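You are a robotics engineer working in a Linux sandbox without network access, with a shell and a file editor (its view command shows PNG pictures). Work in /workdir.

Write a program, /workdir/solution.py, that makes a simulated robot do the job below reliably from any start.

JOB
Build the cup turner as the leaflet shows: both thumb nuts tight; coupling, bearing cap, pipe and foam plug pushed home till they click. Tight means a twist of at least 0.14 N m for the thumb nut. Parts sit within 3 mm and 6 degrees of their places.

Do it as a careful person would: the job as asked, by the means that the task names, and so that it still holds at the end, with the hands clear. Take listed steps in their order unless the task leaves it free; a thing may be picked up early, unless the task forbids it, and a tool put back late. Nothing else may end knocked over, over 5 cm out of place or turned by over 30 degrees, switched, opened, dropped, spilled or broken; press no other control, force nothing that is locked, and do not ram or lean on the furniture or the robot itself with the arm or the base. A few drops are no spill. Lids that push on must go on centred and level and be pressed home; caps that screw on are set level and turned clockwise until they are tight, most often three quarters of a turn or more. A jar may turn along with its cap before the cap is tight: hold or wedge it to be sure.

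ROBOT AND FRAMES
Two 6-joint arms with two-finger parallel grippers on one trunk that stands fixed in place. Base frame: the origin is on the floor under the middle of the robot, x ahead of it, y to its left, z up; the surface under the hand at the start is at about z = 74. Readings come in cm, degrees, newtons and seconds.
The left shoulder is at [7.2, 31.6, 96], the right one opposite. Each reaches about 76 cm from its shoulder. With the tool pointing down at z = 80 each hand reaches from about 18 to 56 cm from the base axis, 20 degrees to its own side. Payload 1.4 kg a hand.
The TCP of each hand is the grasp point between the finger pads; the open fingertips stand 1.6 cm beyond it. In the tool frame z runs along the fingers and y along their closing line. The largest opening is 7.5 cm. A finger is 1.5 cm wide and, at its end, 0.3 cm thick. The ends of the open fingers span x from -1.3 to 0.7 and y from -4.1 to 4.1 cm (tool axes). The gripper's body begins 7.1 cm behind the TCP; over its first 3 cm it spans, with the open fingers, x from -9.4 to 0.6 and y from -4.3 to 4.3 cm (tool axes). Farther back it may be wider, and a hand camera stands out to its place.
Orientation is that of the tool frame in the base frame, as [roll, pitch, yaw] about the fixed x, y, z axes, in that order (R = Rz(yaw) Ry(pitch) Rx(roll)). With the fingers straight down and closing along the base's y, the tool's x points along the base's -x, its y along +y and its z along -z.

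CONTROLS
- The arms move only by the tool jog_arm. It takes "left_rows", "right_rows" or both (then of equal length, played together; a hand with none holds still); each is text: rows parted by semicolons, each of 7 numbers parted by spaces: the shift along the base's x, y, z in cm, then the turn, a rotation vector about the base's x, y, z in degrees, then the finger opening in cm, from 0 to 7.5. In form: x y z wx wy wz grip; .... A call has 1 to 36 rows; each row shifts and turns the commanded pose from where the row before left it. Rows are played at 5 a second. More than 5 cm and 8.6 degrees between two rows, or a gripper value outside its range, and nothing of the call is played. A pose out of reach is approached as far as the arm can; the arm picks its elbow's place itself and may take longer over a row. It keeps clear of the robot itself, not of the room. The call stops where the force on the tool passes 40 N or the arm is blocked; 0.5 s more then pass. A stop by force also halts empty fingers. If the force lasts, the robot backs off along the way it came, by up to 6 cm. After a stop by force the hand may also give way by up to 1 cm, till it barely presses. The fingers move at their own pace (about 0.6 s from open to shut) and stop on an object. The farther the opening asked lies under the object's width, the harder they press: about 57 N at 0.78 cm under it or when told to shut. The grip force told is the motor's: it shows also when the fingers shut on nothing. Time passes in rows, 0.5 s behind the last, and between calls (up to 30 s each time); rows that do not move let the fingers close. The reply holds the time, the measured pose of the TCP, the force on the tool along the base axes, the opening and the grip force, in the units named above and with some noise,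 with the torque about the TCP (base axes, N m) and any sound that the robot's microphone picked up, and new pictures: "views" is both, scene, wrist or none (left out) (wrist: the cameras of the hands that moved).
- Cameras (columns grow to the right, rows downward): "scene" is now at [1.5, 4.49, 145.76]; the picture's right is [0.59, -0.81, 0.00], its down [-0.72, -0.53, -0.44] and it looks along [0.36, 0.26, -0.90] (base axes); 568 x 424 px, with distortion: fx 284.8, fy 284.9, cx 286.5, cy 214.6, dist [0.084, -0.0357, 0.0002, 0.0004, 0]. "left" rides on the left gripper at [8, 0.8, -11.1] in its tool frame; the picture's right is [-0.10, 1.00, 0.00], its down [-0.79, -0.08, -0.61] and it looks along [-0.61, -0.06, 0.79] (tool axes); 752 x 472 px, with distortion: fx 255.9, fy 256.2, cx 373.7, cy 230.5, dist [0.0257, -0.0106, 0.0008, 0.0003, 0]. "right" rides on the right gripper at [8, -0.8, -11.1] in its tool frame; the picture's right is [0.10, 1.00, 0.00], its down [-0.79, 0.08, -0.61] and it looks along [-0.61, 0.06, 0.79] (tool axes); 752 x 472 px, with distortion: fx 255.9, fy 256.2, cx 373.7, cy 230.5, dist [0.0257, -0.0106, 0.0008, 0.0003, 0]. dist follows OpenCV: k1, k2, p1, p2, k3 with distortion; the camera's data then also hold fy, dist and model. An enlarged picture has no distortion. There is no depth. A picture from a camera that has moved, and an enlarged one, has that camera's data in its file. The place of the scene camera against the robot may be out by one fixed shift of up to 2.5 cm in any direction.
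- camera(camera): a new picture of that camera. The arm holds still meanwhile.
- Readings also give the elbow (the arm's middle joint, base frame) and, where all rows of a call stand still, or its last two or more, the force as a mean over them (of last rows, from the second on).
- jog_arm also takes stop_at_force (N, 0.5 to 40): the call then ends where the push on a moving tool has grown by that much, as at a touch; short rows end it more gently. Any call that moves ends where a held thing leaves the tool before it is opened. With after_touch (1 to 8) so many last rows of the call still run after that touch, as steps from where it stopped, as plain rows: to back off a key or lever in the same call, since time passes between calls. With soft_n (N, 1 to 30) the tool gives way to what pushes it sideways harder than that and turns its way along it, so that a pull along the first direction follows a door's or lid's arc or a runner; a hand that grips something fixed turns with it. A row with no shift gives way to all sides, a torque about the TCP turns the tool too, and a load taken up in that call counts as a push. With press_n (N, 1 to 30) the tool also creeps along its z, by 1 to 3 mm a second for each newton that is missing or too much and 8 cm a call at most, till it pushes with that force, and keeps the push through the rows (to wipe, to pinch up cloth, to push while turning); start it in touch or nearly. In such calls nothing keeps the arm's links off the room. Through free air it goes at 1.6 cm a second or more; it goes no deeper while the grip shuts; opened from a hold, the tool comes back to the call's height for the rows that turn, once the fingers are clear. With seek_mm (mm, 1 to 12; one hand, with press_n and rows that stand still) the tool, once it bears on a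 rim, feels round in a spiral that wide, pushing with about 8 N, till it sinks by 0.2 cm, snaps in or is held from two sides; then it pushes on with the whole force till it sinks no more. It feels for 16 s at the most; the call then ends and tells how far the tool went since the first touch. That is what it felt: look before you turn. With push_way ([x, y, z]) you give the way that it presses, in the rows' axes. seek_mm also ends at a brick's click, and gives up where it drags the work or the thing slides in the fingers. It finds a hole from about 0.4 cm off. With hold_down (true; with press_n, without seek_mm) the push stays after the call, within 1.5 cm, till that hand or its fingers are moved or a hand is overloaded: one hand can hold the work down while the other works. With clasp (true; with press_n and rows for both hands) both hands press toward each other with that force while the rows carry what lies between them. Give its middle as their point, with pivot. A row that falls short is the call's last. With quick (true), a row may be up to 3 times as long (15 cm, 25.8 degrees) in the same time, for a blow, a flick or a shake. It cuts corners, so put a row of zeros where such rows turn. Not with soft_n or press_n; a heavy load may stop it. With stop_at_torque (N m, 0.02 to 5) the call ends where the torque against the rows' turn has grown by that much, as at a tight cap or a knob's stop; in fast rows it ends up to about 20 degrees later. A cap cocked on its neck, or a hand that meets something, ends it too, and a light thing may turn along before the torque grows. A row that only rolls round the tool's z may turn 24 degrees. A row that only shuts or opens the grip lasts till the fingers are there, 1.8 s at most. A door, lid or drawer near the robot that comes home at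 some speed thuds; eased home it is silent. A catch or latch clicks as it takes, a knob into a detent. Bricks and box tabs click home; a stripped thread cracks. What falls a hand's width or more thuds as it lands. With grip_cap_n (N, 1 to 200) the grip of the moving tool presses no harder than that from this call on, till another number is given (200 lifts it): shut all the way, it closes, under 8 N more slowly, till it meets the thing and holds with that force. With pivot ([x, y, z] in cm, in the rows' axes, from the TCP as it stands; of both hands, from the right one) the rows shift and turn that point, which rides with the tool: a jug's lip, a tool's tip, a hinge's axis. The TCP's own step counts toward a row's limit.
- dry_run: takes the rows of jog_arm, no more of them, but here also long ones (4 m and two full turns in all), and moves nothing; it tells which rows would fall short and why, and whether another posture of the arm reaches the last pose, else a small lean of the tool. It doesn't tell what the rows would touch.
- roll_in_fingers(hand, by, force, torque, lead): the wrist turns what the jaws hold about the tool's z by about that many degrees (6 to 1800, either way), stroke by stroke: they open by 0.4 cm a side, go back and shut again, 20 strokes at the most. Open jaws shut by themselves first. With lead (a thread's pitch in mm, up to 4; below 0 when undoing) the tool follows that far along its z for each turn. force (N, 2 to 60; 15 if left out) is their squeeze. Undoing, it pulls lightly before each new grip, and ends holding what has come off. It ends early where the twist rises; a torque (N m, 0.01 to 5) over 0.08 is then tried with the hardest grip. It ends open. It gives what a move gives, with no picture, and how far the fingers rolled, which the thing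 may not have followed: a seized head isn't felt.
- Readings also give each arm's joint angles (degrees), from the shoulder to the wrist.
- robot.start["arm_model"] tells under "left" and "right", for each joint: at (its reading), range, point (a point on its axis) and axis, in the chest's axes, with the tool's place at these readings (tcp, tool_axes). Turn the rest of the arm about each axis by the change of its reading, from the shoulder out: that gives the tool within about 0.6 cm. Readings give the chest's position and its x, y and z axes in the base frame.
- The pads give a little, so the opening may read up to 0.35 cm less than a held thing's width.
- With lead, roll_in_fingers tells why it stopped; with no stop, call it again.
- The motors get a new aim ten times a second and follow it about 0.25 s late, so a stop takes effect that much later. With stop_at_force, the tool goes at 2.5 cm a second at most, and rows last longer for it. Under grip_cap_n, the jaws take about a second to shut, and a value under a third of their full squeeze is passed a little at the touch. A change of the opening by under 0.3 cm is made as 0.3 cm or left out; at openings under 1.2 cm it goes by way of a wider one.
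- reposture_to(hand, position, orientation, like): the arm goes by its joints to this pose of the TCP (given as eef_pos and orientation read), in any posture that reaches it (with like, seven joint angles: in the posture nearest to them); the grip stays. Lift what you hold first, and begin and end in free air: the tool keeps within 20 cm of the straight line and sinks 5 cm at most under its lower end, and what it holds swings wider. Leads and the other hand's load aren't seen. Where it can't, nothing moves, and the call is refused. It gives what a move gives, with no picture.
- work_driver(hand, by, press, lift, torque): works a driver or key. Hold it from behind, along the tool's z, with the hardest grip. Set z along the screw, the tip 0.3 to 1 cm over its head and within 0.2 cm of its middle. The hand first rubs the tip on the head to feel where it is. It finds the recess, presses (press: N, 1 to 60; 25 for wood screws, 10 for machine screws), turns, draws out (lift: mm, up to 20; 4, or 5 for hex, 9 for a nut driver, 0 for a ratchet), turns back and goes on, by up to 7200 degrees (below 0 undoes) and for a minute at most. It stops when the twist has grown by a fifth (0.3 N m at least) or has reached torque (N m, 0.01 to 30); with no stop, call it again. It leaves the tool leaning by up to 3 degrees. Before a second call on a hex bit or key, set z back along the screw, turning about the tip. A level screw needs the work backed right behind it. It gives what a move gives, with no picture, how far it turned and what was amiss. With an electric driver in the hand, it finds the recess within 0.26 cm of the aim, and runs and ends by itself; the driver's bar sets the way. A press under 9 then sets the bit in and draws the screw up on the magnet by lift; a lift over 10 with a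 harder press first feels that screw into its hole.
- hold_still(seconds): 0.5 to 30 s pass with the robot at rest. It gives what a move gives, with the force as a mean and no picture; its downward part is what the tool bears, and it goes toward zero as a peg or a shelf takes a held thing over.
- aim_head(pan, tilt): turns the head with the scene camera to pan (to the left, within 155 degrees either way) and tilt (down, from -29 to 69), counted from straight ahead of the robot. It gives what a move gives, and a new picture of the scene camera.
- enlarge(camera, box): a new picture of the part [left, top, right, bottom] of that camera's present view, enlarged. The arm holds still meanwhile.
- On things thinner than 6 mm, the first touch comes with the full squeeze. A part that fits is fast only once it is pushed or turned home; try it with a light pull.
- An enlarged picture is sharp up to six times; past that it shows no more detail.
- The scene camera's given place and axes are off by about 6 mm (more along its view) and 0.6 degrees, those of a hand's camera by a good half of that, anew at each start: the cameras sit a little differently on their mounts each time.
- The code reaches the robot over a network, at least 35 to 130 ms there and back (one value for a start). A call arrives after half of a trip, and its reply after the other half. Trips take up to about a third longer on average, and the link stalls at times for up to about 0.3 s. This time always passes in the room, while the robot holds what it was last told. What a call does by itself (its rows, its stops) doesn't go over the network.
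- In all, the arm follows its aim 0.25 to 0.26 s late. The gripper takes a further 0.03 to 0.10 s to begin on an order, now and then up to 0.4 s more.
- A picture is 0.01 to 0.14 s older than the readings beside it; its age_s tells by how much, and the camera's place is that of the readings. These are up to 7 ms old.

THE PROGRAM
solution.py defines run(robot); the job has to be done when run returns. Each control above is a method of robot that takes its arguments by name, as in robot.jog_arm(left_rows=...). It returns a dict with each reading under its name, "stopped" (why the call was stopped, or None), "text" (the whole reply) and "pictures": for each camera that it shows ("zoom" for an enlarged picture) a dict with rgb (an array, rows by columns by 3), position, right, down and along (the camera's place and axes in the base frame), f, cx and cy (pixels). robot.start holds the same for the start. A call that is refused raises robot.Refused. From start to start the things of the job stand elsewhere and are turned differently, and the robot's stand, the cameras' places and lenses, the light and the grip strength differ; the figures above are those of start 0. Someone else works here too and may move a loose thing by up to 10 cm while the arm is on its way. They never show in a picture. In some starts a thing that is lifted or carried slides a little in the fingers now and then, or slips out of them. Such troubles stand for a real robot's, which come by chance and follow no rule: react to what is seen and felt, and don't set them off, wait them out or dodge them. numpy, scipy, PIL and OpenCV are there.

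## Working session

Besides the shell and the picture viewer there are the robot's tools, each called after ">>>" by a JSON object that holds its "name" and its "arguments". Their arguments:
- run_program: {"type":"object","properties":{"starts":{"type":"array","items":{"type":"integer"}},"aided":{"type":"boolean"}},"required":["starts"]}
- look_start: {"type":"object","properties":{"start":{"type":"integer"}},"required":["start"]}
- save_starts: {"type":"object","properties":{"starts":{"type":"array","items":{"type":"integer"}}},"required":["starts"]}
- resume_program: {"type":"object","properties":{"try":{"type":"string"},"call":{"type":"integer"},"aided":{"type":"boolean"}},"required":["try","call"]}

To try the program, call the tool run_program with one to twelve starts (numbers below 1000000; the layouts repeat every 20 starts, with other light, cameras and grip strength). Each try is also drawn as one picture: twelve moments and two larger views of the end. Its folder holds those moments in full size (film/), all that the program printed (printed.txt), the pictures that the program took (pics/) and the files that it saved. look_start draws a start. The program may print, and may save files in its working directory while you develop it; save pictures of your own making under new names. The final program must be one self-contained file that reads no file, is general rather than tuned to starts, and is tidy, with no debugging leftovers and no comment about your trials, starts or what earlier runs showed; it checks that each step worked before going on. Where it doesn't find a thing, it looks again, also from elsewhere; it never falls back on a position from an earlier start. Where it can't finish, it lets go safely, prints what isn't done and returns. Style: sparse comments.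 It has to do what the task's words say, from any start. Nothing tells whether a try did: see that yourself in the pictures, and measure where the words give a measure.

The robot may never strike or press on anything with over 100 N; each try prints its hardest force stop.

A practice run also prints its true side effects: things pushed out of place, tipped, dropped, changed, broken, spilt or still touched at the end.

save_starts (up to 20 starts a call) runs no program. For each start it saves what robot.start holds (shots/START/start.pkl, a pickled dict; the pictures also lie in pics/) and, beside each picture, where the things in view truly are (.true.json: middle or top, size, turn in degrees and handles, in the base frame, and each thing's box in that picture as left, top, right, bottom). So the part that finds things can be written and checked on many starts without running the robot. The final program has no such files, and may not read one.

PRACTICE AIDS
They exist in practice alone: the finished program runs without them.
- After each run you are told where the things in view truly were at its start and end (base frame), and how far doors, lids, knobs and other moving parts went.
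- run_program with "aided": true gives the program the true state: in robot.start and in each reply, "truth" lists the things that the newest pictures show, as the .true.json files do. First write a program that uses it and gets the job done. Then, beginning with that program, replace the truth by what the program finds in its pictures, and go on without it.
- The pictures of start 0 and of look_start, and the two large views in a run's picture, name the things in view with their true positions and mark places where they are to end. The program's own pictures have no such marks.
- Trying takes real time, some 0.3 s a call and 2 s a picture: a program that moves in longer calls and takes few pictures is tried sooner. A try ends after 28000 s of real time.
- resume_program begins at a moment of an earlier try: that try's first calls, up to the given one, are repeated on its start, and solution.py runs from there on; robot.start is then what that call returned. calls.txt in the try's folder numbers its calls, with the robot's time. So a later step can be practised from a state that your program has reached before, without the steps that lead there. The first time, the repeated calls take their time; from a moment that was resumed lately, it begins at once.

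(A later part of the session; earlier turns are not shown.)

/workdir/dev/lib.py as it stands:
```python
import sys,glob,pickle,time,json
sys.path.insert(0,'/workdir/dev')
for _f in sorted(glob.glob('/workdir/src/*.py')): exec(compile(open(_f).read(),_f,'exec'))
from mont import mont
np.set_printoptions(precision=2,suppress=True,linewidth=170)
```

```bash
cd /workdir && cat src/i_plan.py src/j_hand.py src/k_nut.py src/l_push.py
```

```text
# ---------------------------------------------------------------- choosing grips

class Station:
    """Where an arm may grip a thing that stands at one of the places, and that comes or leaves by the shift way."""

    def __init__(self, arm, grips, places, way, room, margins, push=None):
        self.arm, self.grips, self.places, self.room = arm, grips, places, room
        self.way, self.margins, self.checked = way, margins, {}
        self.poses = self.places @ np.array([grip.T for grip in self.grips])[:, None]
        self.rough = np.full(self.poses.shape[:2], np.inf)
        down = self.poses[..., 2, 2] < 0.3
        poses = self.poses[down]
        ease = np.min([arm.ease(P) for P in (poses, shifted(poses, way), poses @ BACK_OFF)], 0)
        cost = (angle(poses[:, :3, 2], -Z) / 35) ** 2 + 14 / np.maximum(ease, 1)
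        if push is not None:
            cost += np.abs(arm.give(arm.readings_for(poses), poses[:, :3, 3], push)).max(1) / 4
        self.rough[down] = np.where(ease > 3.5, cost, np.inf)

    def check(self, g, t):
        """The added cost of a tight place, and the opening that fits there."""
        arm, P = self.arm, self.poses[g, t]
        poses = np.array([P, P @ pose((0, 0, -1.5)), P @ BACK_OFF, shifted(P, self.way / 2), shifted(P, self.way)])
        for k, margin in enumerate(self.margins):
            opening = min(self.grips[g].width + 2 * margin, WIDEST)
            hand, least = arm.hand_balls(opening), np.inf
            for T in poses:
                least = min(least, self.room.clearance(moved(T, hand), 1.5))
                if least < 0.1:
                    break
            else:
                least = min(least, self.room.clearance(arm.link_balls(arm.inverse(P)), 2.5) - 1,
                            *(TRUNK.clearance(moved(T, hand)) for T in arm.forward(arm.readings_for(poses[::2]))))
            if least >= 0.1:
                return 0.45 / (least + 0.1) + 0.8 * k, opening
        return np.inf, None

    def best(self, g):
        """The cost, the twin and the opening for one grip."""
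        if g not in self.checked:
            found = (np.inf, None, None)
            for t in np.argsort(self.rough[g])[:12]:
                if self.rough[g, t] + 0.3 >= found[0]:
                    break
                extra, opening = self.check(g, t)
                if self.rough[g, t] + extra < found[0]:
                    found = (self.rough[g, t] + extra, t, opening)
            self.checked[g] = found
        return self.checked[g]


def common_grip(*stations, limit=40.0):
    """The cost and number of the cheapest grip that serves at all the stations."""
    own = np.array([grip.cost for grip in stations[0].grips])
    bounds, found = own + sum(station.rough.min(1) + 0.3 for station in stations), (limit, None)
    for g in np.argsort(bounds):
        if bounds[g] >= found[0]:
            break
        cost = own[g]
        for station in stations:
            cost += station.best(g)[0] if cost < found[0] else np.inf
        if cost < found[0]:
            found = (cost, g)
    return found if found[1] is not None else (np.inf, None)


# ---------------------------------------------------------------- taking and placing

# gates: how far short of its seat a part's tip meets something. proud: how far short it stays under a light push.
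Seat = namedtuple('Seat', 'host at way gates tip scatter proud', defaults=[0])
SEATS = {
    'motor upright': Seat('base', (-11.5, 0, 2.1), -Z, [1.5], (0, 0, -1.5), (0.1, 0.1, 0)),
    'pipe upright': Seat('base', (-0.5, 0, 2.1), -Z, [1.5], (0, 0, -1.5), (0.1, 0.1, 0)),
    'drip tray': Seat('base', (8.49, 0, 2.6), -Z, [0.4], (0, 0, -0.9), (0.12, 0.12, 0)),
    'motor': Seat('motor upright', (0.02, 0, 7.5), -Z, [3.4], (0, 0, 0), (0.12, 0.05, 0)),
    'clamp bar': Seat('motor upright', (0, 0, 10.5), -Z, [2.15], (0, 0, -0.6), (0.1, 0.1, 0)),
    'first nut': Seat('motor upright', (0, 3.7, 11.75), -Z, [0.96], (0, 0, -0.65), (0.1, 0.1, 0), 0.62),
    'second nut': Seat('motor upright', (0, -3.7, 11.75), -Z, [0.96], (0, 0, -0.65), (0.1, 0.1, 0), 0.62),
    'coupling': Seat('motor', (3.35, 0, 0), -X, [1.25], (-1.8, 0, 0), (0, 0.15, 0.15), 0.95),
    'bush': Seat('pipe upright', (0, 0, 7.5), -Z, [2.35], (0, 0, 0), (0.1, 0.02, 0)),
    'bearing cap': Seat('pipe upright', (0, 0, 9.7), -Z, [1.0], (0, 0, -0.7), (0.1, 0.1, 0), 0.7),
    'pipe': Seat('coupling', (10, 0, 0), -X, [8.55, 1.8], (-10, 0, 0), (0, 0.2, 0.2), 1.5),
    'foam plug': Seat('pipe', (8.8, 0, 0), -X, [4.0], (-2.8, 0, 0), (0, 0.2, 0.2), 0.5),
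}


class Handler(Finder):
    def __init__(self, robot):
        super().__init__(robot)
        for shape in {thing.shape for thing in self.things.values()}:
            own, kept = Solids(shape.blocks), []
            for grip in shape.grips:
                hand = self.left.hand_balls(grip.width + 0.8)
                hand[hand[:, 2] < -3, 3] += 0.1
                if own.clearance(moved(grip.T, hand)) > 0.15:
                    kept.append(grip)
            shape.grips = kept

    def seat(self, thing):
        """The pose that a part is to have, and the direction in which it goes there."""
        seat = SEATS[thing.name]
        host = self.things[seat.host].T
        if thing.name == 'pipe':
            host = pose(host[:3, 3], between(host[:3, 0], self.things['bush'].T[:3, 3] - host[:3, 3]) @ host[:3, :3])
        return host @ pose(seat.at), host[:3, :3] @ seat.way

    def source(self, arm, thing):
        room = self.room(arm, (thing, self.other(arm)))
        return Station(arm, thing.shape.grips, thing.T @ thing.shape.twins, 4 * Z, room, (1.1, 0.5))

    def target(self, arm, thing, grips):
        (T, way), seat, room = self.seat(thing), SEATS[thing.name], self.room(arm, (thing, self.other(arm)))
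        push = 16 * way if seat.proud and 'nut' not in thing.name else None
        return Station(arm, grips, T @ thing.shape.twins, -way * (seat.gates[0] + 2), room, (0.45,), push)

    def close_look(self, camera, point, radius):
        return self.register(self.picture(camera, point + radius * CUBE, 0))

    def in_view(self, camera, point, radius):
        """Whether the camera has a fair sight of what lies around the point."""
        lens = self.lenses[camera]
        local = apply(inv(lens.node.T), point + 0.6 * radius * CUBE)
        if local[:, 2].min() < 3 or not lens.inside(lens.pixels(local)).all():
            return False
        return hidden(lens.node.T, self.items(), local - radius * unit(local)).mean() < 0.6

    def take(self, arm, thing, grip, width, opening):
        """Closes the fingers on a thing, with the tool at the pose grip in the thing's frame."""
        self.travel(arm, thing.T @ grip @ BACK_OFF, opening)
        self.belief.loosen(thing, thing.play() / 3)
        if self.register(self.picture(arm.side)).get(thing, (0,))[0] < 0.3:
            raise Trouble(f'the {thing.name} is not seen')
        self.slide(arm, thing.T @ grip @ pose((0, 0, -1.2)))
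        self.register(self.picture(arm.side, thing.corners(), 2.0))
        self.slide(arm, thing.T @ grip @ pose((0, 0, -0.2)), 0.5)
        self.settle(arm, thing.T @ grip, 0.13)
        soft = thing.name == 'foam plug'
        self.fingers(arm, (width - 1.2) * soft, grip_cap_n=200)
        if soft:
            self.jog({arm: [arm.aim] * 5})
        say('gripped', thing.name, width, arm.opening, gap(thing.T @ grip, arm.T))
        if not width - 0.7 - soft < arm.opening < width + 0.3:
            raise Trouble(f'the fingers missed the {thing.name}')
        self.attach(thing, arm, (1, 0, 1, 0, 1, 0), (0.04, 0.04, 0.04, 0.7, 0.7, 0.7))
        pads = thing.local @ grip
        thing.local = pose(pads[:3, 3] * (1, 0, 1), between(pads[:3, 1], Y) @ pads[:3, :3]) @ inv(grip)
        arm.held, arm.width = thing, width
        if soft:
            squash = np.diag([1, arm.opening / width, 1])
            thing.item = Item(thing.shape.mesh, thing, pose(R=grip[:3, :3] @ squash @ grip[:3, :3].T))

    def fitting(self, arm, thing):
        """The twin with which the held part suits its seat best, and the opening for letting go there."""
        return self.target(arm, thing, [Grip(inv(thing.local), arm.width, 0)]).best(0)[1:]

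    def short(self, thing):
        """How far the part's tip is from its seat: along the way in, and to the side."""
        (T, way), tip = self.seat(thing), SEATS[thing.name].tip
        miss = apply(T, tip) - apply(thing.T, tip)
        return miss @ way, norm(np.cross(miss, way))

    def offered(self, thing, twin, short, aside=(0, 0, 0)):
        """The tool's pose with the held part that far short of its seat."""
        T, way = self.seat(thing)
        return shifted(T @ pose(aside) @ thing.shape.twins[twin], -way * short) @ inv(thing.local)

    def watch_tip(self, arm, thing, all_eyes):
        tip = apply(thing.T, SEATS[thing.name].tip)
        own = self.in_view(arm.side, tip, 1)
        self.close_look(arm.side, tip, 3 if own else 30)
        if all_eyes or not own:
            for camera in (self.other(arm).side, 'scene'):
                if self.in_view(camera, tip, 2):
                    self.close_look(camera, tip, 5)

    def feed(self, arm, thing, T, force):
        path = arm.line(T, max(0.2, norm(gap(arm.T, T)[:3]) / 16))
        lead = arm.give(path[-1], arm.T[:3, 3], force * self.seat(thing)[1])
        self.shake(arm, path + np.linspace(0, 1, len(path))[:, None] * lead, 4)
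        say('fed', self.short(thing), arm.force, inv(self.seat(thing)[0])[:3, :3] @ (thing.T - self.seat(thing)[0])[:3, 3])
        return self.short(thing)[0]

    def insert(self, arm, thing, twin):
        """Feeds the held part into its seat with a light push, trying a little to the side where it catches."""
        seat = SEATS[thing.name]
        bite = 0.6 if seat.way[2] else 1.6
        for gate, end in zip(seat.gates, [g + 0.6 for g in seat.gates[1:]] + [seat.proud]):
            for attempt in range(18):
                a = attempt * 2.4
                aside = np.array([np.cos(a), np.sin(a), np.cos(a)]) * seat.scatter * np.sqrt(attempt / 3)
                if attempt % 6 == 0:
                    self.slide(arm, self.offered(thing, twin, gate + 0.5), 0.6)
                    self.watch_tip(arm, thing, attempt > 0)
                    self.settle(arm, self.offered(thing, twin, gate + 0.3, aside), 0.08, apply(thing.T, seat.tip))
                else:
                    self.shake(arm, arm.line(self.offered(thing, twin, gate + 0.3, aside), 0.4), 5)
                say('try', attempt, aside, self.short(thing))
                if gate - end > 1.5 * bite:
                    if self.feed(arm, thing, self.offered(thing, twin, gate - bite, aside), 0.5) > gate - 0.65 * bite:
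                        continue
                    aside = 0 * aside
                final = end == seat.proud
                if self.feed(arm, thing, self.offered(thing, twin, end - 0.15, aside), 3 if final else 0.5) < end + (0.2 if final else 0.9):
                    break
            else:
                raise Trouble(f'the {thing.name} does not go in')

    def release(self, arm, thing, opening):
        self.shake(arm, arm.q[None], 3)
        self.fingers(arm, opening)
        arm.held, thing.fitted, thing.item = None, True, Item(thing.shape.mesh, thing)
        self.put(thing, self.things[SEATS[thing.name].host], self.seat(thing)[0], spread(0.1, 1.5))
        self.slide(arm, arm.T @ BACK_OFF, 0.8)
        self.register(self.picture(arm.side))
        say(thing.name, 'sits', gap(pose(SEATS[thing.name].at), thing.local))

    def fetch(self, thing, arms=None):
        plans = []
        for arm in arms or self.arms:
            stations = self.source(arm, thing), self.target(arm, thing, thing.shape.grips)
            plans.append((*common_grip(*stations), arm, stations))
        cost, g, arm, (source, target) = min(plans, key=lambda plan: plan[0])
        say(thing.name, 'plan', [p[0] for p in plans], g is not None and (source.grips[g].T[:3, 3], source.poses[g, source.best(g)[1]][:3, 2], target.poses[g, target.best(g)[1]][:3, 2], source.best(g), target.best(g)))
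        self.park(self.other(arm))
        grip, (_, twin, opening) = source.grips[g], source.best(g)
        self.take(arm, thing, thing.shape.twins[twin] @ grip.T, grip.width, opening)
        self.slide(arm, shifted(arm.T, 4 * Z), 0.7)
        return arm

    def bring(self, arm, thing):
        twin, opening = self.fitting(arm, thing)
        self.travel(arm, self.offered(thing, twin, SEATS[thing.name].gates[0] + 2))
        self.belief.loosen(thing, thing.play() / 4)
        self.register(self.picture(arm.side))
        return twin, opening


# ---------------------------------------------------------------- thumb nuts

PITCH, TIGHT = 0.1, 0.26  # cm for a turn, and the twist to aim at in N m


class Screwer(Handler):
    def over_nut(self, nut, yaws):
        """Tool poses that hold a nut from above."""
        host = self.things['motor upright'].T
        centre = host @ pose((*SEATS[nut.name].at[:2], nut.local[2, 3] + 1.25))
        return centre @ about(2, np.asarray(yaws) - heading(host[:3, 0])) @ turn(180 * Y)

    def swing(self, arm, nut):
        """The first and last yaw of the longest free stroke."""
        yaws, room, hand = np.arange(270, -271, -5), self.room(arm, (nut,)), arm.hand_balls(4.2)
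        poses = self.over_nut(nut, yaws)
        free = [e > 7 and self.clearance(arm, room, q, hand[hand[:, 2] < -2]) > 0.5
                for e, q in zip(arm.ease(poses), arm.readings_for(poses))]
        runs = [[yaw for _, yaw in run] for good, run in itertools.groupby(zip(free, yaws), lambda p: p[0]) if good]
        run = max(runs, key=len, default=[])
        if len(run) < 12:
            raise Trouble(f'there is no room to turn the {nut.name}')
        return run[0], run[-1]

    def screw(self, arm, nut):
        """Runs the nut, which the hand holds on its stud, down and tightens it."""
        host, seat = self.things['motor upright'], SEATS[nut.name]
        if arm.held:
            arm.held = None
            self.put(nut, host, host.T @ pose(seat.at + seat.proud * Z), (0.03, 0.03, 0.08, 0.5, 0.5, 0))
        first, last = self.swing(arm, nut)

        def yaw():
            return (first + last) / 2 + wrap(heading(-arm.T[:3, 0]) - (first + last) / 2)

        def arc(to, step, press=0.0):
            path = arm.readings_for(self.over_nut(nut, np.linspace(yaw(), to, int(abs(to - yaw()) / step) + 2)[1:]))
            return path + arm.give(path, nut.T[:3, 3], -press * Z)

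        def tighten():
            self.fingers(arm, 0, grip_cap_n=200)
            aim, twists = yaw(), [0]
            while aim > last and (len(twists) < 12 or twists[-1] > 0.13):
                aim -= 5
                self.jog({arm: arm.aims(arc(aim, 20, 1.5))})
                twists.append(arm.moment[2])
                say('tighten', aim, yaw(), arm.moment)
                if np.mean(twists[-2:]) > TIGHT:
                    return True
            return False

        seated = False
        for stroke in range(32):
            self.fingers(arm, 0, grip_cap_n=18)
            if not 1.6 < arm.opening < 2.5:
                raise Trouble(f'the fingers missed the {nut.name}')
            if not seated:
                before = yaw()
                seated = self.jog({arm: arm.aims(arc(last, 15, 2.5))}, quick=True, stop_at_torque=0.11)
                seated = seated or arm.moment[2] > 0.13
                nut.local[2, 3] = max(nut.local[2, 3] - PITCH * (before - yaw()) / 360, seat.at[2])
                say('stroke', stroke, seated, gap(self.over_nut(nut, yaw()), arm.T), arm.moment, arm.opening, nut.local[2, 3])
            if seated and yaw() > last + 45:
                if tighten():
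                    break
                seated = False
            self.fingers(arm, 4.2)
            self.shake(arm, arc(first, 21), 4, quick=True)
            say('back', gap(self.over_nut(nut, yaw()), arm.T))
            if stroke % 5 == 2:
                self.belief.loosen(nut, 0.1 * np.eye(6)[2])
                self.close_look(arm.side, nut.T[:3, 3], 3)
        else:
            raise Trouble(f'the {nut.name} does not get tight')
        self.fingers(arm, 4.2, grip_cap_n=200)
        nut.fitted = True
        self.slide(arm, arm.T @ BACK_OFF)
        self.belief.loosen(nut, 0.1 * np.eye(6)[2])
        self.close_look(arm.side, nut.T[:3, 3], 3)
        say(nut.name, 'sits', gap(pose(seat.at), nut.local))


# ---------------------------------------------------------------- push fits

# A hand at the pose T that pushes along way, at a point given in the tool's frame
Push = namedtuple('Push', 'arm T point way')


class Pusher(Screwer):
    def touch(self, arm, node, point, way, turns, opening, keep_off=()):
        """Sets the fingertips before a point of node, ready to push that way; all is given in the node's frame."""
        local = shifted(turns, point) @ pose((0, 0, -TIP))
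        poses, ahead = node.T @ local, node.T[:3, :3] @ way
        q = arm.readings_for(poses)
        lead = arm.give(q, apply(node.T, point), 25 * ahead)
        ease = np.minimum(arm.ease(poses), arm.ease(poses @ BACK_OFF))
        ease = np.minimum(ease, np.nan_to_num(np.minimum(q + lead - LOW, HIGH - q - lead).min(1)))
        cost = np.where(ease > 3, np.abs(np.nan_to_num(lead)).max(1) / 2 + 25 / np.maximum(ease, 1), np.inf)
        room, hand = self.room(arm, extra=keep_off), arm.hand_balls(opening)
        for k in np.argsort(cost)[:np.isfinite(cost).sum()]:
            if all(self.clearance(arm, room, arm.readings_for(T), hand[hand[:, 2] < top]) > 0.5
                   for T, top in ((poses[k], -1), (shifted(poses[k], -2.5 * ahead), 2), (poses[k] @ BACK_OFF, 2))):
                break
        else:
            raise Trouble(f'the {arm.side} hand cannot reach the work')
        say('touch', cost[k], poses[k][:3, 2], poses[k][:3, 0], lead[k])
        self.travel(arm, shifted(node.T @ local[k], -2.5 * ahead), max(opening, 1))
        self.register(self.picture(arm.side))
        arm.order = opening
        self.shake(arm, arm.line(shifted(node.T @ local[k], -0.4 * ahead), 0.6), 3)
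        return Push(arm, node.T @ local[k], TIP * Z, ahead)

    def hold_base(self, arm, keep_off):
        turns = np.array([a @ b for a in about(1, np.arange(130, 231, 5)) for b in HALF_TURN])
        return self.touch(arm, self.things['base'], (11, 0, 2.1), -Z, turns, WIDEST, keep_off)

    def on_axis(self, arm, thing, x, keep_off=()):
        """Shut fingers before an end face."""
        turns = np.array([a @ b @ c for a in about(2, np.arange(-45, 46, 15) + 180 * (x > 0))
                          for b in about(1, np.arange(90, 151, 10)) for c in about(2, np.arange(0, 360, 45))])
        return self.touch(arm, thing, (x, 0, 0), -np.sign(x) * X, turns, 0, keep_off)

    def bear(self, loads, rows):
        paths = {}
        for push, force in loads:
            q = push.arm.readings_for(push.T)
            if np.isnan(q).any():
                raise Trouble('a pose is out of reach')
            paths[push.arm] = q + push.arm.give(q, apply(push.T, push.point), force * push.way) + tremor(1, rows)
        return self.jog(paths)

    def press(self, push, stroke, most, brace=None):
        """Pushes ever harder, while the other hand keeps pace, till it clicks."""
        arm, way = push.arm, push.way

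        def loads(force, lead):
            out = [(push._replace(T=shifted(push.T, (gone + lead) * way - trim)), force)]
            if brace:
                out.append((brace, (force > 0) * (min(6 + 1.3 * force, 31) if brace.way[2] < -0.7 else force - 1)))
            return out

        self.sounds, force, trim, stopped = '', 3, np.zeros(3), None
        gone = gap(push.T, arm.T)[:3] @ way
        while force <= most and gone < stroke and not ('snap' in self.sounds or 'click' in self.sounds):
            stopped = self.bear(loads(force, 0.12), 4)
            miss = apply(arm.T, push.point) - apply(push.T, push.point)
            force += 2 if miss @ way - gone < 0.3 else 0
            gone = miss @ way
            aside = miss - gone * way
            if norm(aside) > 1.5:
                break
            trim += 0.7 * unit(aside) * max(norm(aside) - 0.12, 0)
            say('press', force, gone, aside, arm.force, brace and (brace.arm.force, gap(brace.T, brace.arm.T)), DEV.get('spy', lambda: '')())
        for share in (0.65, 0.3, 0):
            trim *= 0.5
            stopped = stopped or self.bear(loads(share * force, 0), 2)
        return 'snap' in self.sounds or 'click' in self.sounds

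    def withdraw(self, push):
        self.slide(push.arm, shifted(push.arm.T, -3 * push.way))
```

```bash
cd /workdir && cat dev/hooks.py dev/d2.py dev/sv.py dev/t5.py dev/build.py dev/lg.sh; cat dev/t3.py dev/t4.py
```

```text
# ---- development hooks
import pickle, time, os, traceback
from PIL import Image
np.set_printoptions(precision=2, suppress=True, linewidth=170)
DEV = dict(n=0, calls=0, t=0.0, save=True, log=[], t0=time.time(), views=[], shots=0)

def fmt(v):
    if isinstance(v, (float, np.floating)): return f'{v:.2f}'
    if isinstance(v, (tuple, list)): return '(' + ' '.join(map(fmt, v)) + ')'
    return str(v)
def say(*a):
    line = f"[{DEV['calls']} {DEV['t']:.0f}s] " + ' '.join(map(fmt, a))
    if DEV.get('offline'): return print(line)
    with open('log.txt', 'a') as f: f.write(line + '\n')

def overlay(pic, tracks):
    im = pic.rgb.copy()
    for t in tracks:
        w = t.match(1.1)[1] if hasattr(t, 'offsets') else np.ones(len(t.pixels))
        for p, n, a in zip(t.pixels, t.normal, w):
            d = np.array([-n[1], n[0]])
            cv2.line(im, tuple(((p - d) * 16).astype(int).tolist()), tuple(((p + d) * 16).astype(int).tolist()),
                     (0, 255, 0) if a > 0.35 else (255, 0, 255), 1, cv2.LINE_AA, 4)
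    return im

SHORT = {'motor upright': 'MU', 'pipe upright': 'PU', 'first board': 'B1', 'second board': 'B2', 'drip tray': 'tray', 'clamp bar': 'bar', 'first nut': 'n1', 'second nut': 'n2', 'bearing cap': 'cap', 'foam plug': 'foam', 'coupling': 'coup', 'left': 'L', 'right': 'R'}
def nm(n):
    k = getattr(n, 'name', getattr(n, 'side', '?'))
    return SHORT.get(k, k)

_register = Scene.register
def register(self, pic, *a, **k):
    t = time.time()
    before = {n: inv(pic.node.T) @ n.T for n in self.known()}
    scores = _register(self, pic, *a, **k)
    DEV['n'] += 1
    cam = [k for k, v in self.cameras.items() if v is pic.node][0]
    txt = ' '.join(f"{nm(n)}:{s[0]:.2f}/{s[1]}" + (f"({norm((inv(pic.node.T) @ n.T - before[n])[:3, 3]):.2f})" if n in before else '') for n, s in scores.items())
    say(f"  pic{DEV['n']} {cam} x{pic.f[0] / self.lenses[cam].f[0]:.1f} {time.time() - t:.1f}s", txt)
    DEV['views'].append(dict(n=DEV['n'], shot=getattr(pic, 'shot', None), cam=cam, T=pic.node.T, things={t.name: t.T for t in self.known()}, offsets={t.name: t.item.offset for t in self.known()}, q=[a.true(a.q) for a in self.arms], opening=[a.opening for a in self.arms], scores={nm(n): v for n, v in scores.items()}))
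    if DEV['save']:
        others = self.items()
        tr = [t for t in (Track(pic, i, others) for i in others if i.node in scores and i.mesh is not getattr(i.node, 'body', 0)) if t.count]
        for t in tr: t.scan(3)
        Image.fromarray(overlay(pic, tr)).save(f"v{DEV['n']:03d}.jpg", quality=88)
    return scores
Scene.register = register

_pinit = Picture.__init__
def pinit(self, *a):
    _pinit(self, *a); self.shot = DEV['shots']
Picture.__init__ = pinit

_call = Scene.call
def call(self, name, **k):
    r = _call(self, name, **k)
    DEV['calls'] += 1
    DEV['shots'] += name in ('camera', 'enlarge', 'aim_head')
    DEV['t'] = r.get('t', DEV['t'])
    DEV['last'] = r if 't' in r else DEV.get('last')
    DEV['log'].append((name, k, {a: b for a, b in r.items() if a not in ('pictures', 'truth')}))
    extra = [l for l in r.get('text', '').split('\n') if l and not l.startswith(('left_', 'right_', 't:', 'chest', 'head pan', 'truth', 'left joints', 'right joints'))]
    if name not in ('camera', 'enlarge', 'aim_head') and ([l for l in extra if not l.startswith('stops so far')]): say('   ', name, ' | '.join(l for l in extra if not l.startswith('stops so far'))[:400])
    return r
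Scene.call = call

def from_truth(s):
    tr = {}
    for t in s.robot.start['truth']: tr.setdefault(t['name'], []).append(t)
    def put(name, T, sg=(0.2, 0.2, 0.03, 0.2, 0.2, 1.5)): s.put(s.things[name], s.table, T, np.array(sg))
    def at(n, z=None, k=0):
        t = tr[n][k]
        return pose((*t['centre'][:2], t['centre'][2] if z is None else z), rot(t['yaw'] * Z))
    put('base', at('turner base', 74))
    M, P = at('motor parts board', 74), at('pipe parts board', 74)
    put('first board', M); put('second board', P)
    for n, B, p in (('motor upright', M, (-8, 6, 1.8)), ('pipe upright', M, (-1, 6, 1.8)), ('motor', M, (6.33, 6, 5.0)),
                    ('coupling', P, (1.5, 1.5, 3.15)), ('bush', P, (8.5, 1.5, 3.6)), ('foam plug', P, (-6.7, 1.5, 4.7)), ('pipe', P, (0, 9.5, 2.87))):
        put(n, B @ pose(p), (0.25, 0.25, 0.04, 1, 1, 1.5))
    for n, m, k in (('drip tray', 'drip tray', 0), ('clamp bar', 'clamp bar', 0), ('first nut', 'thumb nut', 0), ('second nut', 'thumb nut', 1)):
        if m in tr and len(tr[m]) > k: put(n, at(m, k=k), (0.2, 0.2, 0.05, 0.5, 0.5, 1.5))

def tool(p, yaw=0, lean=0, side=0):
    return pose(p, rot(yaw * Z) @ rot(side * X) @ rot((180 - lean) * Y))

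def key(s, n):
    if n is None: return None
    if isinstance(n, Thing): return n.name
    for k, v in (('left', s.left), ('right', s.right), ('table', s.table), ('head', s.head), ('trunk', s.head.parent.parent), ('lcam', s.left.camera), ('rcam', s.right.camera)):
        if v is n: return k
def unkey(s, k):
    return s.things.get(k) or {None: None, 'left': s.left, 'right': s.right, 'table': s.table, 'head': s.head, 'trunk': s.head.parent.parent, 'lcam': s.left.camera, 'rcam': s.right.camera}[k]
def simple(o): return {k: v for k, v in vars(o).items() if isinstance(v, (bool, int, float, str, np.ndarray, np.floating)) or v is None}
def checkpoint(s, label):
    D = dict(start=DEV['start'], P=s.belief.P, mount=s.head.parent.local, calls=DEV['calls'], n=DEV['n'], scene=simple(s),
             nodes=[(key(s, n), key(s, n.parent) if isinstance(n, Thing) else None, simple(n)) for n in s.belief.nodes],
             held=[key(s, a.held) for a in s.arms], offsets={k: t.item.offset for k, t in s.things.items()})
    pickle.dump(D, open(f'ck_{DEV["calls"]}.pkl', 'wb')); say('CHECKPOINT', label)
def begin(robot, cls):
    if 'RESUME' not in globals():
        DEV['start'] = robot.start
        return cls(robot)
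    D = pickle.load(open(f'/workdir/runs/{RESUME[0]}/ck_{RESUME[1]}.pkl', 'rb'))
    class R: start = D['start']
    s = cls(R); s.robot = robot; DEV.update(start=D['start'], calls=D['calls'], n=D['n'])
    s.belief.P, s.head.parent.local, s.belief.nodes = D['P'], D['mount'], []
    vars(s).update(D['scene'])
    for k, p, v in D['nodes']:
        n = unkey(s, k); vars(n).update(v); s.belief.nodes.append(n)
        if p: n.parent = unkey(s, p)
    for k, o in D.get('offsets', {}).items(): s.things[k].item = Item(s.things[k].shape.mesh, s.things[k], o)
    for a, k in zip(s.arms, D['held']):
        a.held = unkey(s, k); q = a.q; a.read(robot.start); say('resumed', a.q - q)
    return s

def run(robot):
    try:
        main(robot)
    except Exception:
        say(traceback.format_exc()[-1200:]); print(traceback.format_exc()[-300:])
    finally:
        pickle.dump(DEV['log'], open('log.pkl', 'wb')); pickle.dump((DEV['views'], DEV['shots']), open('views.pkl', 'wb'))
        print('done', f"{time.time() - DEV['t0']:.0f}s real, cpu {time.process_time():.0f}")

def truth(s, *names, cam='scene'):
    if cam: s.picture(cam)
    r = s.call('hold_still', seconds=0.5)
    return [(x['name'].split()[-1], x['centre'], x.get('yaw'), x.get('tilt')) for x in r.get('truth', []) if any(n in x['name'] for n in names)]
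exec(open('/workdir/dev/sv.py').read())
DEV['save']=False
LOG=[]
say=lambda *a:LOG.append(' '.join(map(fmt,a)))
TN={'base':'turner base','motor':'geared motor','first nut':'thumb nut','second nut':'thumb nut','coupling':'shaft coupling','bush':'bearing bush','pipe':'banded pipe','foam plug':'green foam plug','first board':'board','second board':'board'}
def report(s,r,th):
    if not th.known: return f'{nm(th)}:MISSING'
    if th.name=='leaflet': return f'leaf{th.T[:2,3].round()}'
    c=apply(th.T,th.shape.mesh.middle); ts=[t for t in r.start['truth'] if t['name'].endswith(TN.get(th.name,th.name))]
    t=min(ts,key=lambda t:norm(c[:2]-t['centre'][:2])); ref=s.things['base']; tb=[x for x in r.start['truth'] if x['name']=='turner base'][0]
    d=norm(c[:2]-t['centre'][:2]-(ref.T[:2,3]-tb['centre'][:2])*(th is not ref)); dz=c[2]-t['centre'][2]
    bad=d>1.2 or abs(dz)>0.8; ex=''
    if th.name in('base','drip tray','clamp bar','first board','second board'): bad|=abs(wrap(heading(th.T[:3,0])-t['yaw'],360 if th is ref else 180))>5
    if th.name in('motor','coupling','foam plug','pipe'): bad|=abs(wrap(heading(th.T[:3,0])+90))>30
    if 'nut' in th.name or th.name in('bearing cap','drip tray','clamp bar'): bad|=abs(angle(th.T[:3,2],Z)-t['tilt'])>10; ex=f"t{angle(th.T[:3,2],Z):.0f}/{t['tilt']}"
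    if 'upright' in th.name: bad|=angle(th.T[:3,2],Z)>5
    return f'{nm(th)}:BAD d{d:.1f} z{dz:.1f} y{heading(th.T[:3,0]):.0f} {ex}' if bad else ''
VERB='-v' in sys.argv
for n in map(int,[a for a in sys.argv[1:] if a!='-v']):
    t0=time.time(); r,data=survey(n); s=Finder(r); LOG.clear(); count=[0]
    def picture(camera,points=None,margin=1):
        if points is None: return shown(s,group[0])
        count[0]+=1
        best=None
        for x in group:
            p=shown(s,x); k=p.inside(p.project(np.mean(points,0)+(points-np.mean(points,0))*0.6)).all()*p.f[0]+(x is group[0])
            if best is None or k>best[0]: best=(k,p)
        return best[1]
    s.picture=picture; where={}
    for gi,group in enumerate((data[:7],data[7:10],data[13:16],data[10:13],data[:7])):
        todo=[t for t in s.things.values() if not t.known]
        if not todo: break
        say('view',gi); s.scan(group[0]['cam'],todo)
        for t in todo:
            if t.known: where[nm(t)]=gi
    print(n,f'{time.time()-t0:.0f}s',count[0],'zooms',{k:v for k,v in where.items() if v},*[x for x in (report(s,r,t) for t in s.things.values()) if x],flush=True)
    if VERB: print('\n'.join(l for l in LOG if 'pic' not in l))
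# survey data loader
exec(open('/workdir/dev/off.py').read())
def survey(n):
    d = [p for p in sorted(glob.glob(f'/workdir/runs/03[5-7]_start{n}')) if os.path.exists(p + '/survey.pkl')][-1]
    data = pickle.load(open(d + '/survey.pkl', 'rb'))
    for x in data: x['rgb'] = cv2.imdecode(x['rgb'], 1)
    r = R(); r.start = pickle.load(open(d + '/start.pkl', 'rb'))
    return r, data
def shown(s, x):
    for a in s.arms: a.read(x['reply'])
    s.head.parent.local = x['head']
    d = dict(rgb=x['rgb'], f=x['f'][0], fy=x['f'][1], cx=x['centre'][0] + 0.5, cy=x['centre'][1] + 0.5, dist=x['dist'])
    return Picture(d, s.cameras[x['cam']])
def main(robot):
    s = begin(robot, Mover); L, R = s.arms
    tr = {t['name']: t for t in robot.start['truth']}
    my, py = tr['motor parts board']['centre'][1], tr['pipe parts board']['centre'][1]
    _room = s.room
    s.room = lambda arm=None, without=(), extra=(): _room(arm, without, [block((10, 100), (-100, 100), (70, 89)), block((50, 100), (-100, 100), (70, 101)), block((-50, 100), (my + 28, 200), (0, 200))])
    data = []
    def shot(cam, pts=None):
        r0 = len(DEV['log'])
        pic = s.picture(cam, pts, 0) if cam != 'aim' else s.aim_head(pts)
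        r = s.call('hold_still', seconds=0.5)
        data.append(dict(cam='scene' if cam == 'aim' else cam, rgb=cv2.imencode('.png', pic.rgb)[1], f=pic.f, centre=pic.centre, dist=pic.dist, reply={k: v for k, v in r.items() if k != 'pictures'}, head=s.head.parent.local))
    try:
        s.park(L); s.park(R)
        shot('aim', np.array([36, (my + py) / 2, 75]))
        for x in (27, 50):
            for y in (my + 2, (my + py) / 2, py - 2):
                shot('scene', np.array([x, y, 76]) + CUBE * (14, 17, 1))
        for arm, y, xs in ((L, my, (24, 38)), (R, py, (27,))):
            for x in xs:
                for dx in range(0, 20, 2):
                    T = tool((x - dx, y, 99), 0, 0)
                    if arm.ease(T) > 4: break
                try: s.travel(arm, T)
                except Trouble as e: print(e, x); continue
                shot(arm.side)
                for dy in (-10, 10):
                    shot(arm.side, np.array([x + 3, y + dy, 76]) + CUBE * (12, 12, 1))
            s.park(arm)
    finally:
        pickle.dump(data, open('survey.pkl', 'wb'))
        pickle.dump({k: v for k, v in robot.start.items()}, open('start.pkl', 'wb'))
import sys,glob
src=''.join(open(f).read() for f in sorted(glob.glob('/workdir/src/*.py')))
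for f in sys.argv[1:]:
    if '=' in f: src+='\n'+f+'\n'
    else: src+='\n\n'+open('/workdir/dev/'+f+'.py').read()
compile(src,'solution.py','exec')
open('/workdir/solution.py','w').write(src)
print(len(src.splitlines()),'lines')
#!/bin/bash
# usage: lg.sh [run dir prefix] ; shows the log with picture lines cut short
d=$(ls -d /workdir/runs/${1:-}* | tail -1); echo $d
awk -v W=${2:-150} '/ pic[0-9]+ /{ if (W>0) print substr($0,1,W); next } { print substr($0,1,420) }' $d/log.txt
def main(robot):
    s = begin(robot, Pusher); T = s.things
    L, R = s.arms
    keys = ('foam', 'banded', 'upright', 'base')
    p = T['foam plug']
    R.held, p.fitted, p.item = None, True, Item(p.shape.mesh, p)
    s.put(p, T['pipe'], T['pipe'].T @ pose((9.4, 0, 0)), (0.4, 0.05, 0.05, 0, 1, 1))
    s.slide(R, R.T @ BACK_OFF)
    s.register(s.picture('right')); say(p.local[:3, 3])
    brace = Push(L, shifted(L.T, -0.4 * Y), TIP * Z, -Y)
    push = s.on_axis(R, p, 2.8)
    checkpoint(s, 'foam push ready')
    DEV['spy'] = lambda: truth(s, *keys, cam='scene')
    say(s.press(push, 3, 24, brace))
    s.withdraw(push); s.withdraw(brace)
    s.belief.loosen(p, (0.5, 0, 0, 0, 0, 0))
    s.register(s.picture('right')); say(p.local[:3, 3])
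    s.park(L); s.park(R)
    s.aim_head(T['bush'].T[:3, 3]); s.close_look('scene', T['bush'].T[:3, 3], 15)
    say(truth(s, ''))
    checkpoint(s, 'foam done')
def main(robot):
    s = begin(robot, Pusher); T = s.things; from_truth(s)
    b = T['base']; arm = s.left
    s.park(s.right)
    turnby = wrap(-90 - heading(b.T[:3, 0]))
    best = None
    for flip in HALF_TURN:
        grip = pose((1.52, 0, 1.74 + TIP), rot(90 * Z) @ rot(180 * Y)) @ flip
        for t in (turnby, turnby - 360 * np.sign(turnby)):
            P = np.array([b.T @ turn(a * Z) @ grip for a in np.linspace(0, t, 20)])
            e = arm.ease(P).min(); say(t, e)
            if best is None or e > best[0]: best = (e, grip, t)
    e, grip, t = best
    s.travel(arm, b.T @ grip @ BACK_OFF, 3.7)
    s.register(s.picture('left'))
    s.slide(arm, b.T @ grip @ pose((0, 0, -1.0)))
    s.close_look(arm, b, apply(b.T, (1.5, 0, 2)), 4)
    s.settle(arm, b.T @ grip @ pose((0, 0, -0.6)), 0.12)
    P = b.T @ grip; q = arm.readings_for(P[None])
    s.shake(arm, q + arm.give(q[0], P[:3, 3], -3 * Z), 5)
    say(gap(P, arm.T), arm.force)
    s.fingers(arm, 0); say(arm.opening, gap(P, arm.T))
    s.close_look(arm, b, apply(b.T, (1.5, 0, 2)), 4)
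    centre = b.T.copy()
    def at(a, h): return shifted(centre @ turn(a * Z) @ grip, h * Z)
    def go(poses, w):
        q = arm.readings_for(np.array(poses))
        s.follow(arm, q + arm.give(q, np.array(poses)[:, :3, 3], w * Z))
    go([at(0, h) for h in np.linspace(0.3, 3, 8)], 4)
    say(gap(at(0, 3), arm.T), arm.force, arm.moment, arm.opening, truth(s, 'base', cam='left'))
    go([at(a, 3) for a in np.linspace(0, t, 40)], 4)
    say(gap(at(t, 3), arm.T), arm.force, arm.moment, arm.opening, truth(s, 'base', cam='left'))
    go([at(t, h) for h in np.linspace(3, -0.2, 10)], 0)
    s.fingers(arm, 3.5)
    s.slide(arm, arm.T @ BACK_OFF)
    say(truth(s, 'base', cam='left'))
```

```bash
cd /workdir && cat dev/off.py dev/replay.py dev/mont.py dev/t2.py; ls runs | tail -5; ls runs/037_start19; du -sh runs; df -h /workdir | tail -1
```

```text
exec(open('/workdir/dev/lib.py').read())
exec(open('/workdir/dev/hooks.py').read())
class R: pass
def mk(n):
    r=R(); r.start=dict(pickle.load(open(f'/workdir/shots/{n}/start.pkl','rb')))
    r.start['truth']=json.load(open(f'/workdir/shots/{n}/pics/000_scene.true.json'))['things']
    return r
DEV['offline']=True
# offline replay of a run's calls: R = Replay(run, first_call)
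exec(open('/workdir/dev/off.py').read())
class Replay:
    def __init__(self, run, skip=0, start=None):
        d = glob.glob(f'/workdir/runs/{run}*')[0]
        self.log = pickle.load(open(d + '/log.pkl', 'rb'))
        fs = [f for f in sorted(glob.glob(d + '/pics/*.json'), key=lambda f: int(f.split('/')[-1].split('_')[0])) if 'true' not in f]
        idx = [i for i, (n, k, r) in enumerate(self.log) if n in ('camera', 'enlarge', 'aim_head')]
        self.files = dict(zip(idx, fs[-len(idx):])); self.i = skip
        self.start = start or [r for n, k, r in self.log[:skip] if 't' in r][-1]
    def __getattr__(self, name):
        def f(**k):
            n, kk, r = self.log[self.i]
            if n != name: raise SystemExit(f'diverged at {self.i}: {n} vs {name}')
            r = dict(r)
            if self.i in self.files:
                fn = self.files[self.i]; d = json.load(open(fn)); d['rgb'] = np.array(Image.open(fn[:-5] + '.png').convert('RGB'))
                r['pictures'] = {fn.split('_')[-1][:-5]: d}
            self.i += 1
            return r
        return f
import sys
from PIL import Image, ImageDraw
def mont(fs,out,c=2,scale=1.0,labels=None):
    ims=[Image.open(f).convert('RGB') if isinstance(f,str) else Image.fromarray(f) for f in fs]
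    if scale!=1: ims=[im.resize((int(im.width*scale),int(im.height*scale)),Image.LANCZOS) for im in ims]
    w=max(i.width for i in ims); h=max(i.height for i in ims)
    M=Image.new('RGB',(w*c,h*((len(ims)+c-1)//c)))
    d=ImageDraw.Draw(M)
    for i,im in enumerate(ims):
        M.paste(im,((i%c)*w,(i//c)*h))
        l=labels[i] if labels else (fs[i][-28:] if isinstance(fs[i],str) else str(i))
        d.text(((i%c)*w+3,(i//c)*h+3),l,fill=(255,255,0))
    M.save(out)
if __name__=='__main__':
    mont(sys.argv[4:],sys.argv[1],int(sys.argv[2]),float(sys.argv[3]))
def main(robot):
    s = Mover(robot); a = s.left; rng = np.random.default_rng(0); out = []
    def dry(poses, tag):
        last, rows = a.forward(a.aim), []
        for T in poses:
            rows.append(' '.join(f'{v:.3f}' for v in (*gap(last, T), a.order))); last = T
        r = robot.dry_run(left_rows=';'.join(rows)); out.append((tag, poses, r['text'], s.right.q.copy(), a.order, s.right.order))
    s.park(s.right); s.travel(a, tool((32, 25, 98)))
    k = 0
    while k < 330:
        y, z = rng.uniform(-15, 70), rng.uniform(76, 100)
        T = tool((33, y, z), rng.uniform(-130, 130), *rng.normal(size=2) * 20)
        if a.ease(T) < 3 or a.ease(shifted(T, -10 * X)) < 2: continue
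        dry([T, shifted(T, -24 * X)], 'body'); k += 1
    for TR in (tool((35, 0, 100), 90, 60), tool((35, 0, 100), 0, 0), tool((35, 0, 100), 0, 0, 70)):
        s.travel(a, tool((32, 35, 100))); a.order = 2.5; s.travel(s.right, TR, 2.5); s.fingers(a, 2.5); k = 0
        while k < 130:
            T = tool(TR[:3, 3] + rng.normal(size=3) * (3, 0, 3) * (k % 3), 0, 0, -rng.uniform(0, 90))
            T = nudged(T, np.r_[0, 0, 0, rng.normal(size=3) * 15]) @ turn(rng.uniform(-110, 110) * Z)
            T0 = shifted(T, 26 * Y) if k % 2 else T @ pose((0, 0, -14))
            T1 = shifted(T, -4 * Y) if k % 2 else T @ pose((0, 0, 5))
            if min(a.ease(T), a.ease(T0)) < 3: continue
            dry([shifted(T0, 8 * Y), T0, T1], 'hand'); k += 1
    pickle.dump(out, open('dry.pkl', 'wb'))
037_start15
037_start16
037_start17
037_start18
037_start19
calls.txt
film
film.png
log.pkl
pics
printed.txt
solution.py
start.pkl
survey.pkl
views.pkl
1.2G	runs
/dev/vda        252G  2.7G   79G   4% /
```

```bash
cd /workdir && export OMP_NUM_THREADS=1 OPENBLAS_NUM_THREADS=1; (python dev/d2.py -v 0 1 2 3 4 5 6 7 8 9 > /tmp/a.txt & python dev/d2.py -v 10 11 12 13 14 15 16 17 18 19 > /tmp/b.txt; wait); cat /tmp/a.txt /tmp/b.txt | grep -E "^[0-9]|board|base |view" | grep -v "holder" | awk '/^view/{v=$2;next} /^[0-9]/{print;next} {gsub(/ +/," "); sub(/\) \(.*/,")"); print "   v" v, $0}' | cut -c1-150
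```

```text
0 41s 38 zooms {'cap': 1} leaf[54. 28.] bar:MISSING n2:MISSING
   v0  base [40. 72.] ((2.63 0.33 0.33)
   v0  base [31. 37.] ((41.93 0.66 0.94)
   v0  first board [33.5 62.5] ((12.63 0.67 0.81)
   v0  second board [27.5 2.5] ((28.68 0.86 0.67)
1 18s 20 zooms {'cap': 1, 'bar': 1} base:BAD d1.4 z0.3 y97  leaf[53.  9.] n2:BAD d17.4 z0.6 y-142 t90/0
   v0  base [36. 52.] ((6.45 0.35 0.36)
   v0  base [33. 13.] ((56.82 0.74 0.76)
   v0  first board [27.5 47.5] ((26.10 0.80 0.83)
   v0  second board [ 33.5 -18.5] ((37.56 0.83 0.57)
2 22s 15 zooms {} leaf[70. 13.] B2:BAD d13.3 z-0.1 y95  pipe:MISSING foam:MISSING coup:MISSING bush:MISSING bar:BAD d0.2 z0.2 y-171 t180/0 n1:BAD d0.4
   v0  base [57. 51.] ((11.49 0.42 0.28)
   v0  base [51. 16.] ((39.21 0.71 0.81)
   v0  first board [48.5 44.5] ((37.67 0.82 0.86)
   v0  second board [23. 34.] ((-1.15 0.27 0.47)
   v0  second board [ 21.5 -18.5] ((15.27 0.57 0.32)
3 19s 21 zooms {'base': 1, 'MU': 1, 'cap': 1, 'bar': 1, 'n1': 1, 'n2': 1, 'coup': 2, 'tray': 2} leaf[56. 22.] tray:BAD d0.4 z0.5 y35 t166/0 n2:BAD d0.
   v0  base [39. 61.] ((12.61 0.44 0.34)
   v0  base [28. 26.] ((184.77 0.82 0.50)
   v0  base [66. 11.] ((20.12 0.52 0.14)
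   v0  first board [30.5 52. ] ((63.15 0.72 0.54)
   v0  second board [33.5 76. ] ((-0.16 0.29 0.42))
   v0  second board [36.5 -8. ] ((46.39 0.79 0.46)
   v1  base [28. 29.] ((129.42 0.79 0.65)
4 24s 28 zooms {'cap': 1, 'bar': 1, 'n1': 1, 'n2': 1, 'coup': 2} leaf[55. 35.] bar:BAD d0.2 z0.1 y-61 t178/0 n2:BAD d0.6 z0.4 y-24 t54/0
   v0  base [33. 71.] ((7.09 0.42 0.43)
   v0  base [37. 26.] ((31.24 0.64 0.73)
   v0  first board [33.5 61. ] ((12.30 0.72 0.73))
   v0  second board [27.5 2.5] ((26.06 0.88 0.46)
5 35s 38 zooms {'bar': 1, 'coup': 2} leaf[53. 28.] bar:BAD d0.3 z-0.2 y-87 t176/0 n2:MISSING
   v0  base [42. 61.] ((4.54 0.35 0.26)
   v0  base [33. 17.] ((192.95 0.83 0.92)
   v0  first board [32. 55.] ((19.37 0.71 0.75)
   v0  second board [35. 73.] ()
   v0  second board [32. -6.5] ((23.34 0.79 0.45)
6 39s 39 zooms {'B2': 2, 'coup': 2, 'tray': 2, 'n1': 2, 'cap': 3, 'bar': 3} leaf[63. 18.] B2:BAD d2.3 z-0.4 y76  PU:MISSING MU:MISSING motor:MISSING b
   v0  base [54. 65.] ((1.10 0.31 0.37)
   v0  base [37. 24.] ((27.58 0.56 0.93)
   v0  first board [33.5 61. ] ((9.64 0.51 0.75)
   v0  first board [45.5 -6.5] ((33.40 0.76 0.59)
   v0  second board [33.5 61. ] ((9.48 0.51 0.75)
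   v0  second board [ 45.5 -41. ] ((-0.75 0.29 0.26)
   v0  second board [21.5 8.5] ((5.69 0.39 -0.36)
   v1  second board [47. 62.5] ((5.38 0.35 0.69)
   v2  second board [35. 61.] ((34.53 0.65 0.66)
7 13s 20 zooms {'coup': 1, 'bar': 1} base:BAD d1.6 z0.4 y124  leaf[57. 17.]
   v0  base [46. 57.] ((7.24 0.38 0.33)
   v0  base [36. 17.] ((42.07 0.69 0.90)
   v0  first board [30.5 44.5] ((19.64 0.73 0.76)
   v0  second board [41. -9.5] ((44.95 0.89 0.52)
8 13s 19 zooms {'coup': 1, 'bar': 1} leaf[59. 17.] bar:BAD d0.3 z-0.1 y-109 t179/21 n2:BAD d0.3 z-0.0 y-0 t0/180
   v0  base [49. 50.] ((-44.69 0.19 0.20)
   v0  base [41. 19.] ((47.63 0.72 0.86)
   v0  first board [42.5 44.5] ((31.05 0.83 0.79)
   v0  second board [ 39.5 -14. ] ((54.83 0.90 0.65)
9 22s 24 zooms {'MU': 1, 'bar': 1, 'n2': 1, 'coup': 2} base:BAD d1.3 z0.5 y-79  leaf[54. 29.] cap:BAD d1.7 z2.1 y117 t90/90 bar:BAD d0.3 z0.2 y-170 t1
   v0  base [42. 64.] ((7.73 0.40 0.32)
   v0  base [40. 29.] ((34.51 0.65 0.67)
   v0  first board [33.5 55. ] ((9.04 0.58 0.71)
   v0  second board [38. 73.] ((3.07 0.41 0.14)
   v0  second board [38. -2.] ((42.10 0.85 0.41)
10 13s 19 zooms {'coup': 1} base:BAD d1.8 z0.1 y112  leaf[65.  1.]
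   v0  base [48. 7.] ((210.86 0.77 0.98)
   v0  first board [48.5 41.5] ((27.45 0.71 0.77)
   v0  second board [23. 32.5] ((1.37 0.33 0.28)
   v0  second board [33.5 76. ] ((-3.22 0.20 0.40)
   v0  second board [ 21.5 -23. ] ((10.60 0.42 0.15)
   v0  second board [ 50. -21.5] ((181.93 0.93 0.72)
11 17s 19 zooms {'cap': 1, 'coup': 2} base:BAD d1.8 z-0.2 y-11  leaf[55.  7.]
   v0  base [44. 57.] ((11.68 0.44 0.41)
   v0  base [35. 11.] ((24.05 0.57 0.68)
   v0  first board [27.5 50.5] ((88.11 0.81 0.54)
   v0  second board [30.5 76. ] ()
   v0  second board [ 38. -11.] ((47.44 0.85 0.34)
12 16s 16 zooms {'cap': 1, 'coup': 2} base:BAD d1.5 z0.4 y-85  leaf[60. 23.] bar:BAD d0.5 z0.1 y178 t179/0 n2:BAD d0.4 z0.2 y-177 t12/0
   v0  base [40. 15.] ((40.15 0.71 0.90)
   v0  first board [30.5 49. ] ((77.34 0.84 0.38)
   v0  second board [ 41. -11.] ((48.96 0.86 0.64)
13 17s 19 zooms {'coup': 2} leaf[64. 21.] tray:BAD d0.3 z0.1 y-105 t179/15
   v0  base [53. 59.] ((6.89 0.38 0.22)
   v0  base [44. 22.] ((46.65 0.75 0.81)
   v0  first board [33.5 55. ] ((35.89 0.81 0.90)
   v0  second board [ 21.5 -15.5] ((-1.72 0.28 0.11)
   v0  second board [21.5 25. ] ((-29.34 0.11 -0.03))
   v0  second board [45.5 -9.5] ((129.36 0.82 0.53)
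14 19s 20 zooms {'cap': 1, 'bar': 1, 'coup': 2} leaf[60. 38.]
   v0  base [47. 69.] ((1.58 0.32 0.31)
   v0  base [37. 23.] ((40.59 0.66 0.94)
   v0  first board [35. 61.] ((17.09 0.73 0.81)
   v0  second board [39.5 1. ] ((46.82 0.84 0.64)
15 15s 17 zooms {'coup': 1} base:BAD d1.3 z0.2 y14  leaf[65. 23.] bar:BAD d0.3 z0.0 y-98 t180/0
   v0  base [50. 56.] ((1.99 0.33 0.29)
   v0  base [44. 19.] ((26.24 0.59 0.76)
   v0  first board [44. 49.] ((23.55 0.68 0.84)
   v0  second board [ 45.5 -11. ] ((44.51 0.82 0.55)
16 18s 18 zooms {'bar': 1, 'coup': 2} leaf[57. 19.] bar:BAD d0.4 z0.1 y-166 t179/0 n2:BAD d0.6 z0.4 y145 t44/0
   v0  base [41. 17.] ((30.02 0.57 0.83)
   v0  first board [29. 47.5] ((21.69 0.64 0.81)
   v0  second board [33.5 83.5] ((-3.94 0.18 0.13)
   v0  second board [ 39.5 -15.5] ((37.16 0.71 0.50)
17 31s 32 zooms {'base': 2, 'tray': 2, 'n1': 2, 'bar': 3, 'n2': 3, 'cap': 4} leaf[61. 19.] cap:BAD d2.4 z-0.5 y15 t84/90 bar:BAD d0.2 z0.1 y-81 t179/0
   v0  base [47. 71.] ((0.87 0.31 0.36)
   v0  base [29. 40.] ((16.93 0.44 0.49)
   v0  base [68. 8.] ((14.53 0.43 0.18)
   v0  first board [42.5 65.5] ((23.23 0.79 0.73)
   v0  second board [39.5 1. ] ((45.74 0.80 0.55)
   v1  base [15. 56.] ((-5.99 0.27 0.34)
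   v1  base [30. 16.] ((15.42 0.37 0.30)
   v1  base [35. 44.] ((3.23 0.32 0.29)
   v2  base [33. 20.] ((114.52 0.77 0.79)
18 22s 21 zooms {'cap': 1, 'bar': 1, 'coup': 2} leaf[55. 26.] bar:BAD d0.2 z0.1 y-39 t179/0
   v0  base [44. 62.] ((8.17 0.40 0.36)
   v0  base [39. 25.] ((41.17 0.71 0.89)
   v0  first board [32. 56.5] ((17.02 0.80 0.83)
   v0  second board [35. -6.5] ((24.56 0.87 0.47)
19 24s 24 zooms {'motor': 1, 'cap': 1, 'bar': 1, 'n2': 1} leaf[58. 14.] bush:MISSING bar:BAD d0.7 z0.1 y-173 t179/0
   v0  base [49. 58.] ((-44.88 0.19 0.29)
   v0  base [41. 21.] ((30.69 0.55 0.85)
   v0  first board [32. 56.5] ((18.68 0.63 0.77)
   v0  second board [35. 70.] ((-2.15 0.24 0.38)
   v0  second board [35. -9.5] ((32.77 0.66 0.59)
```

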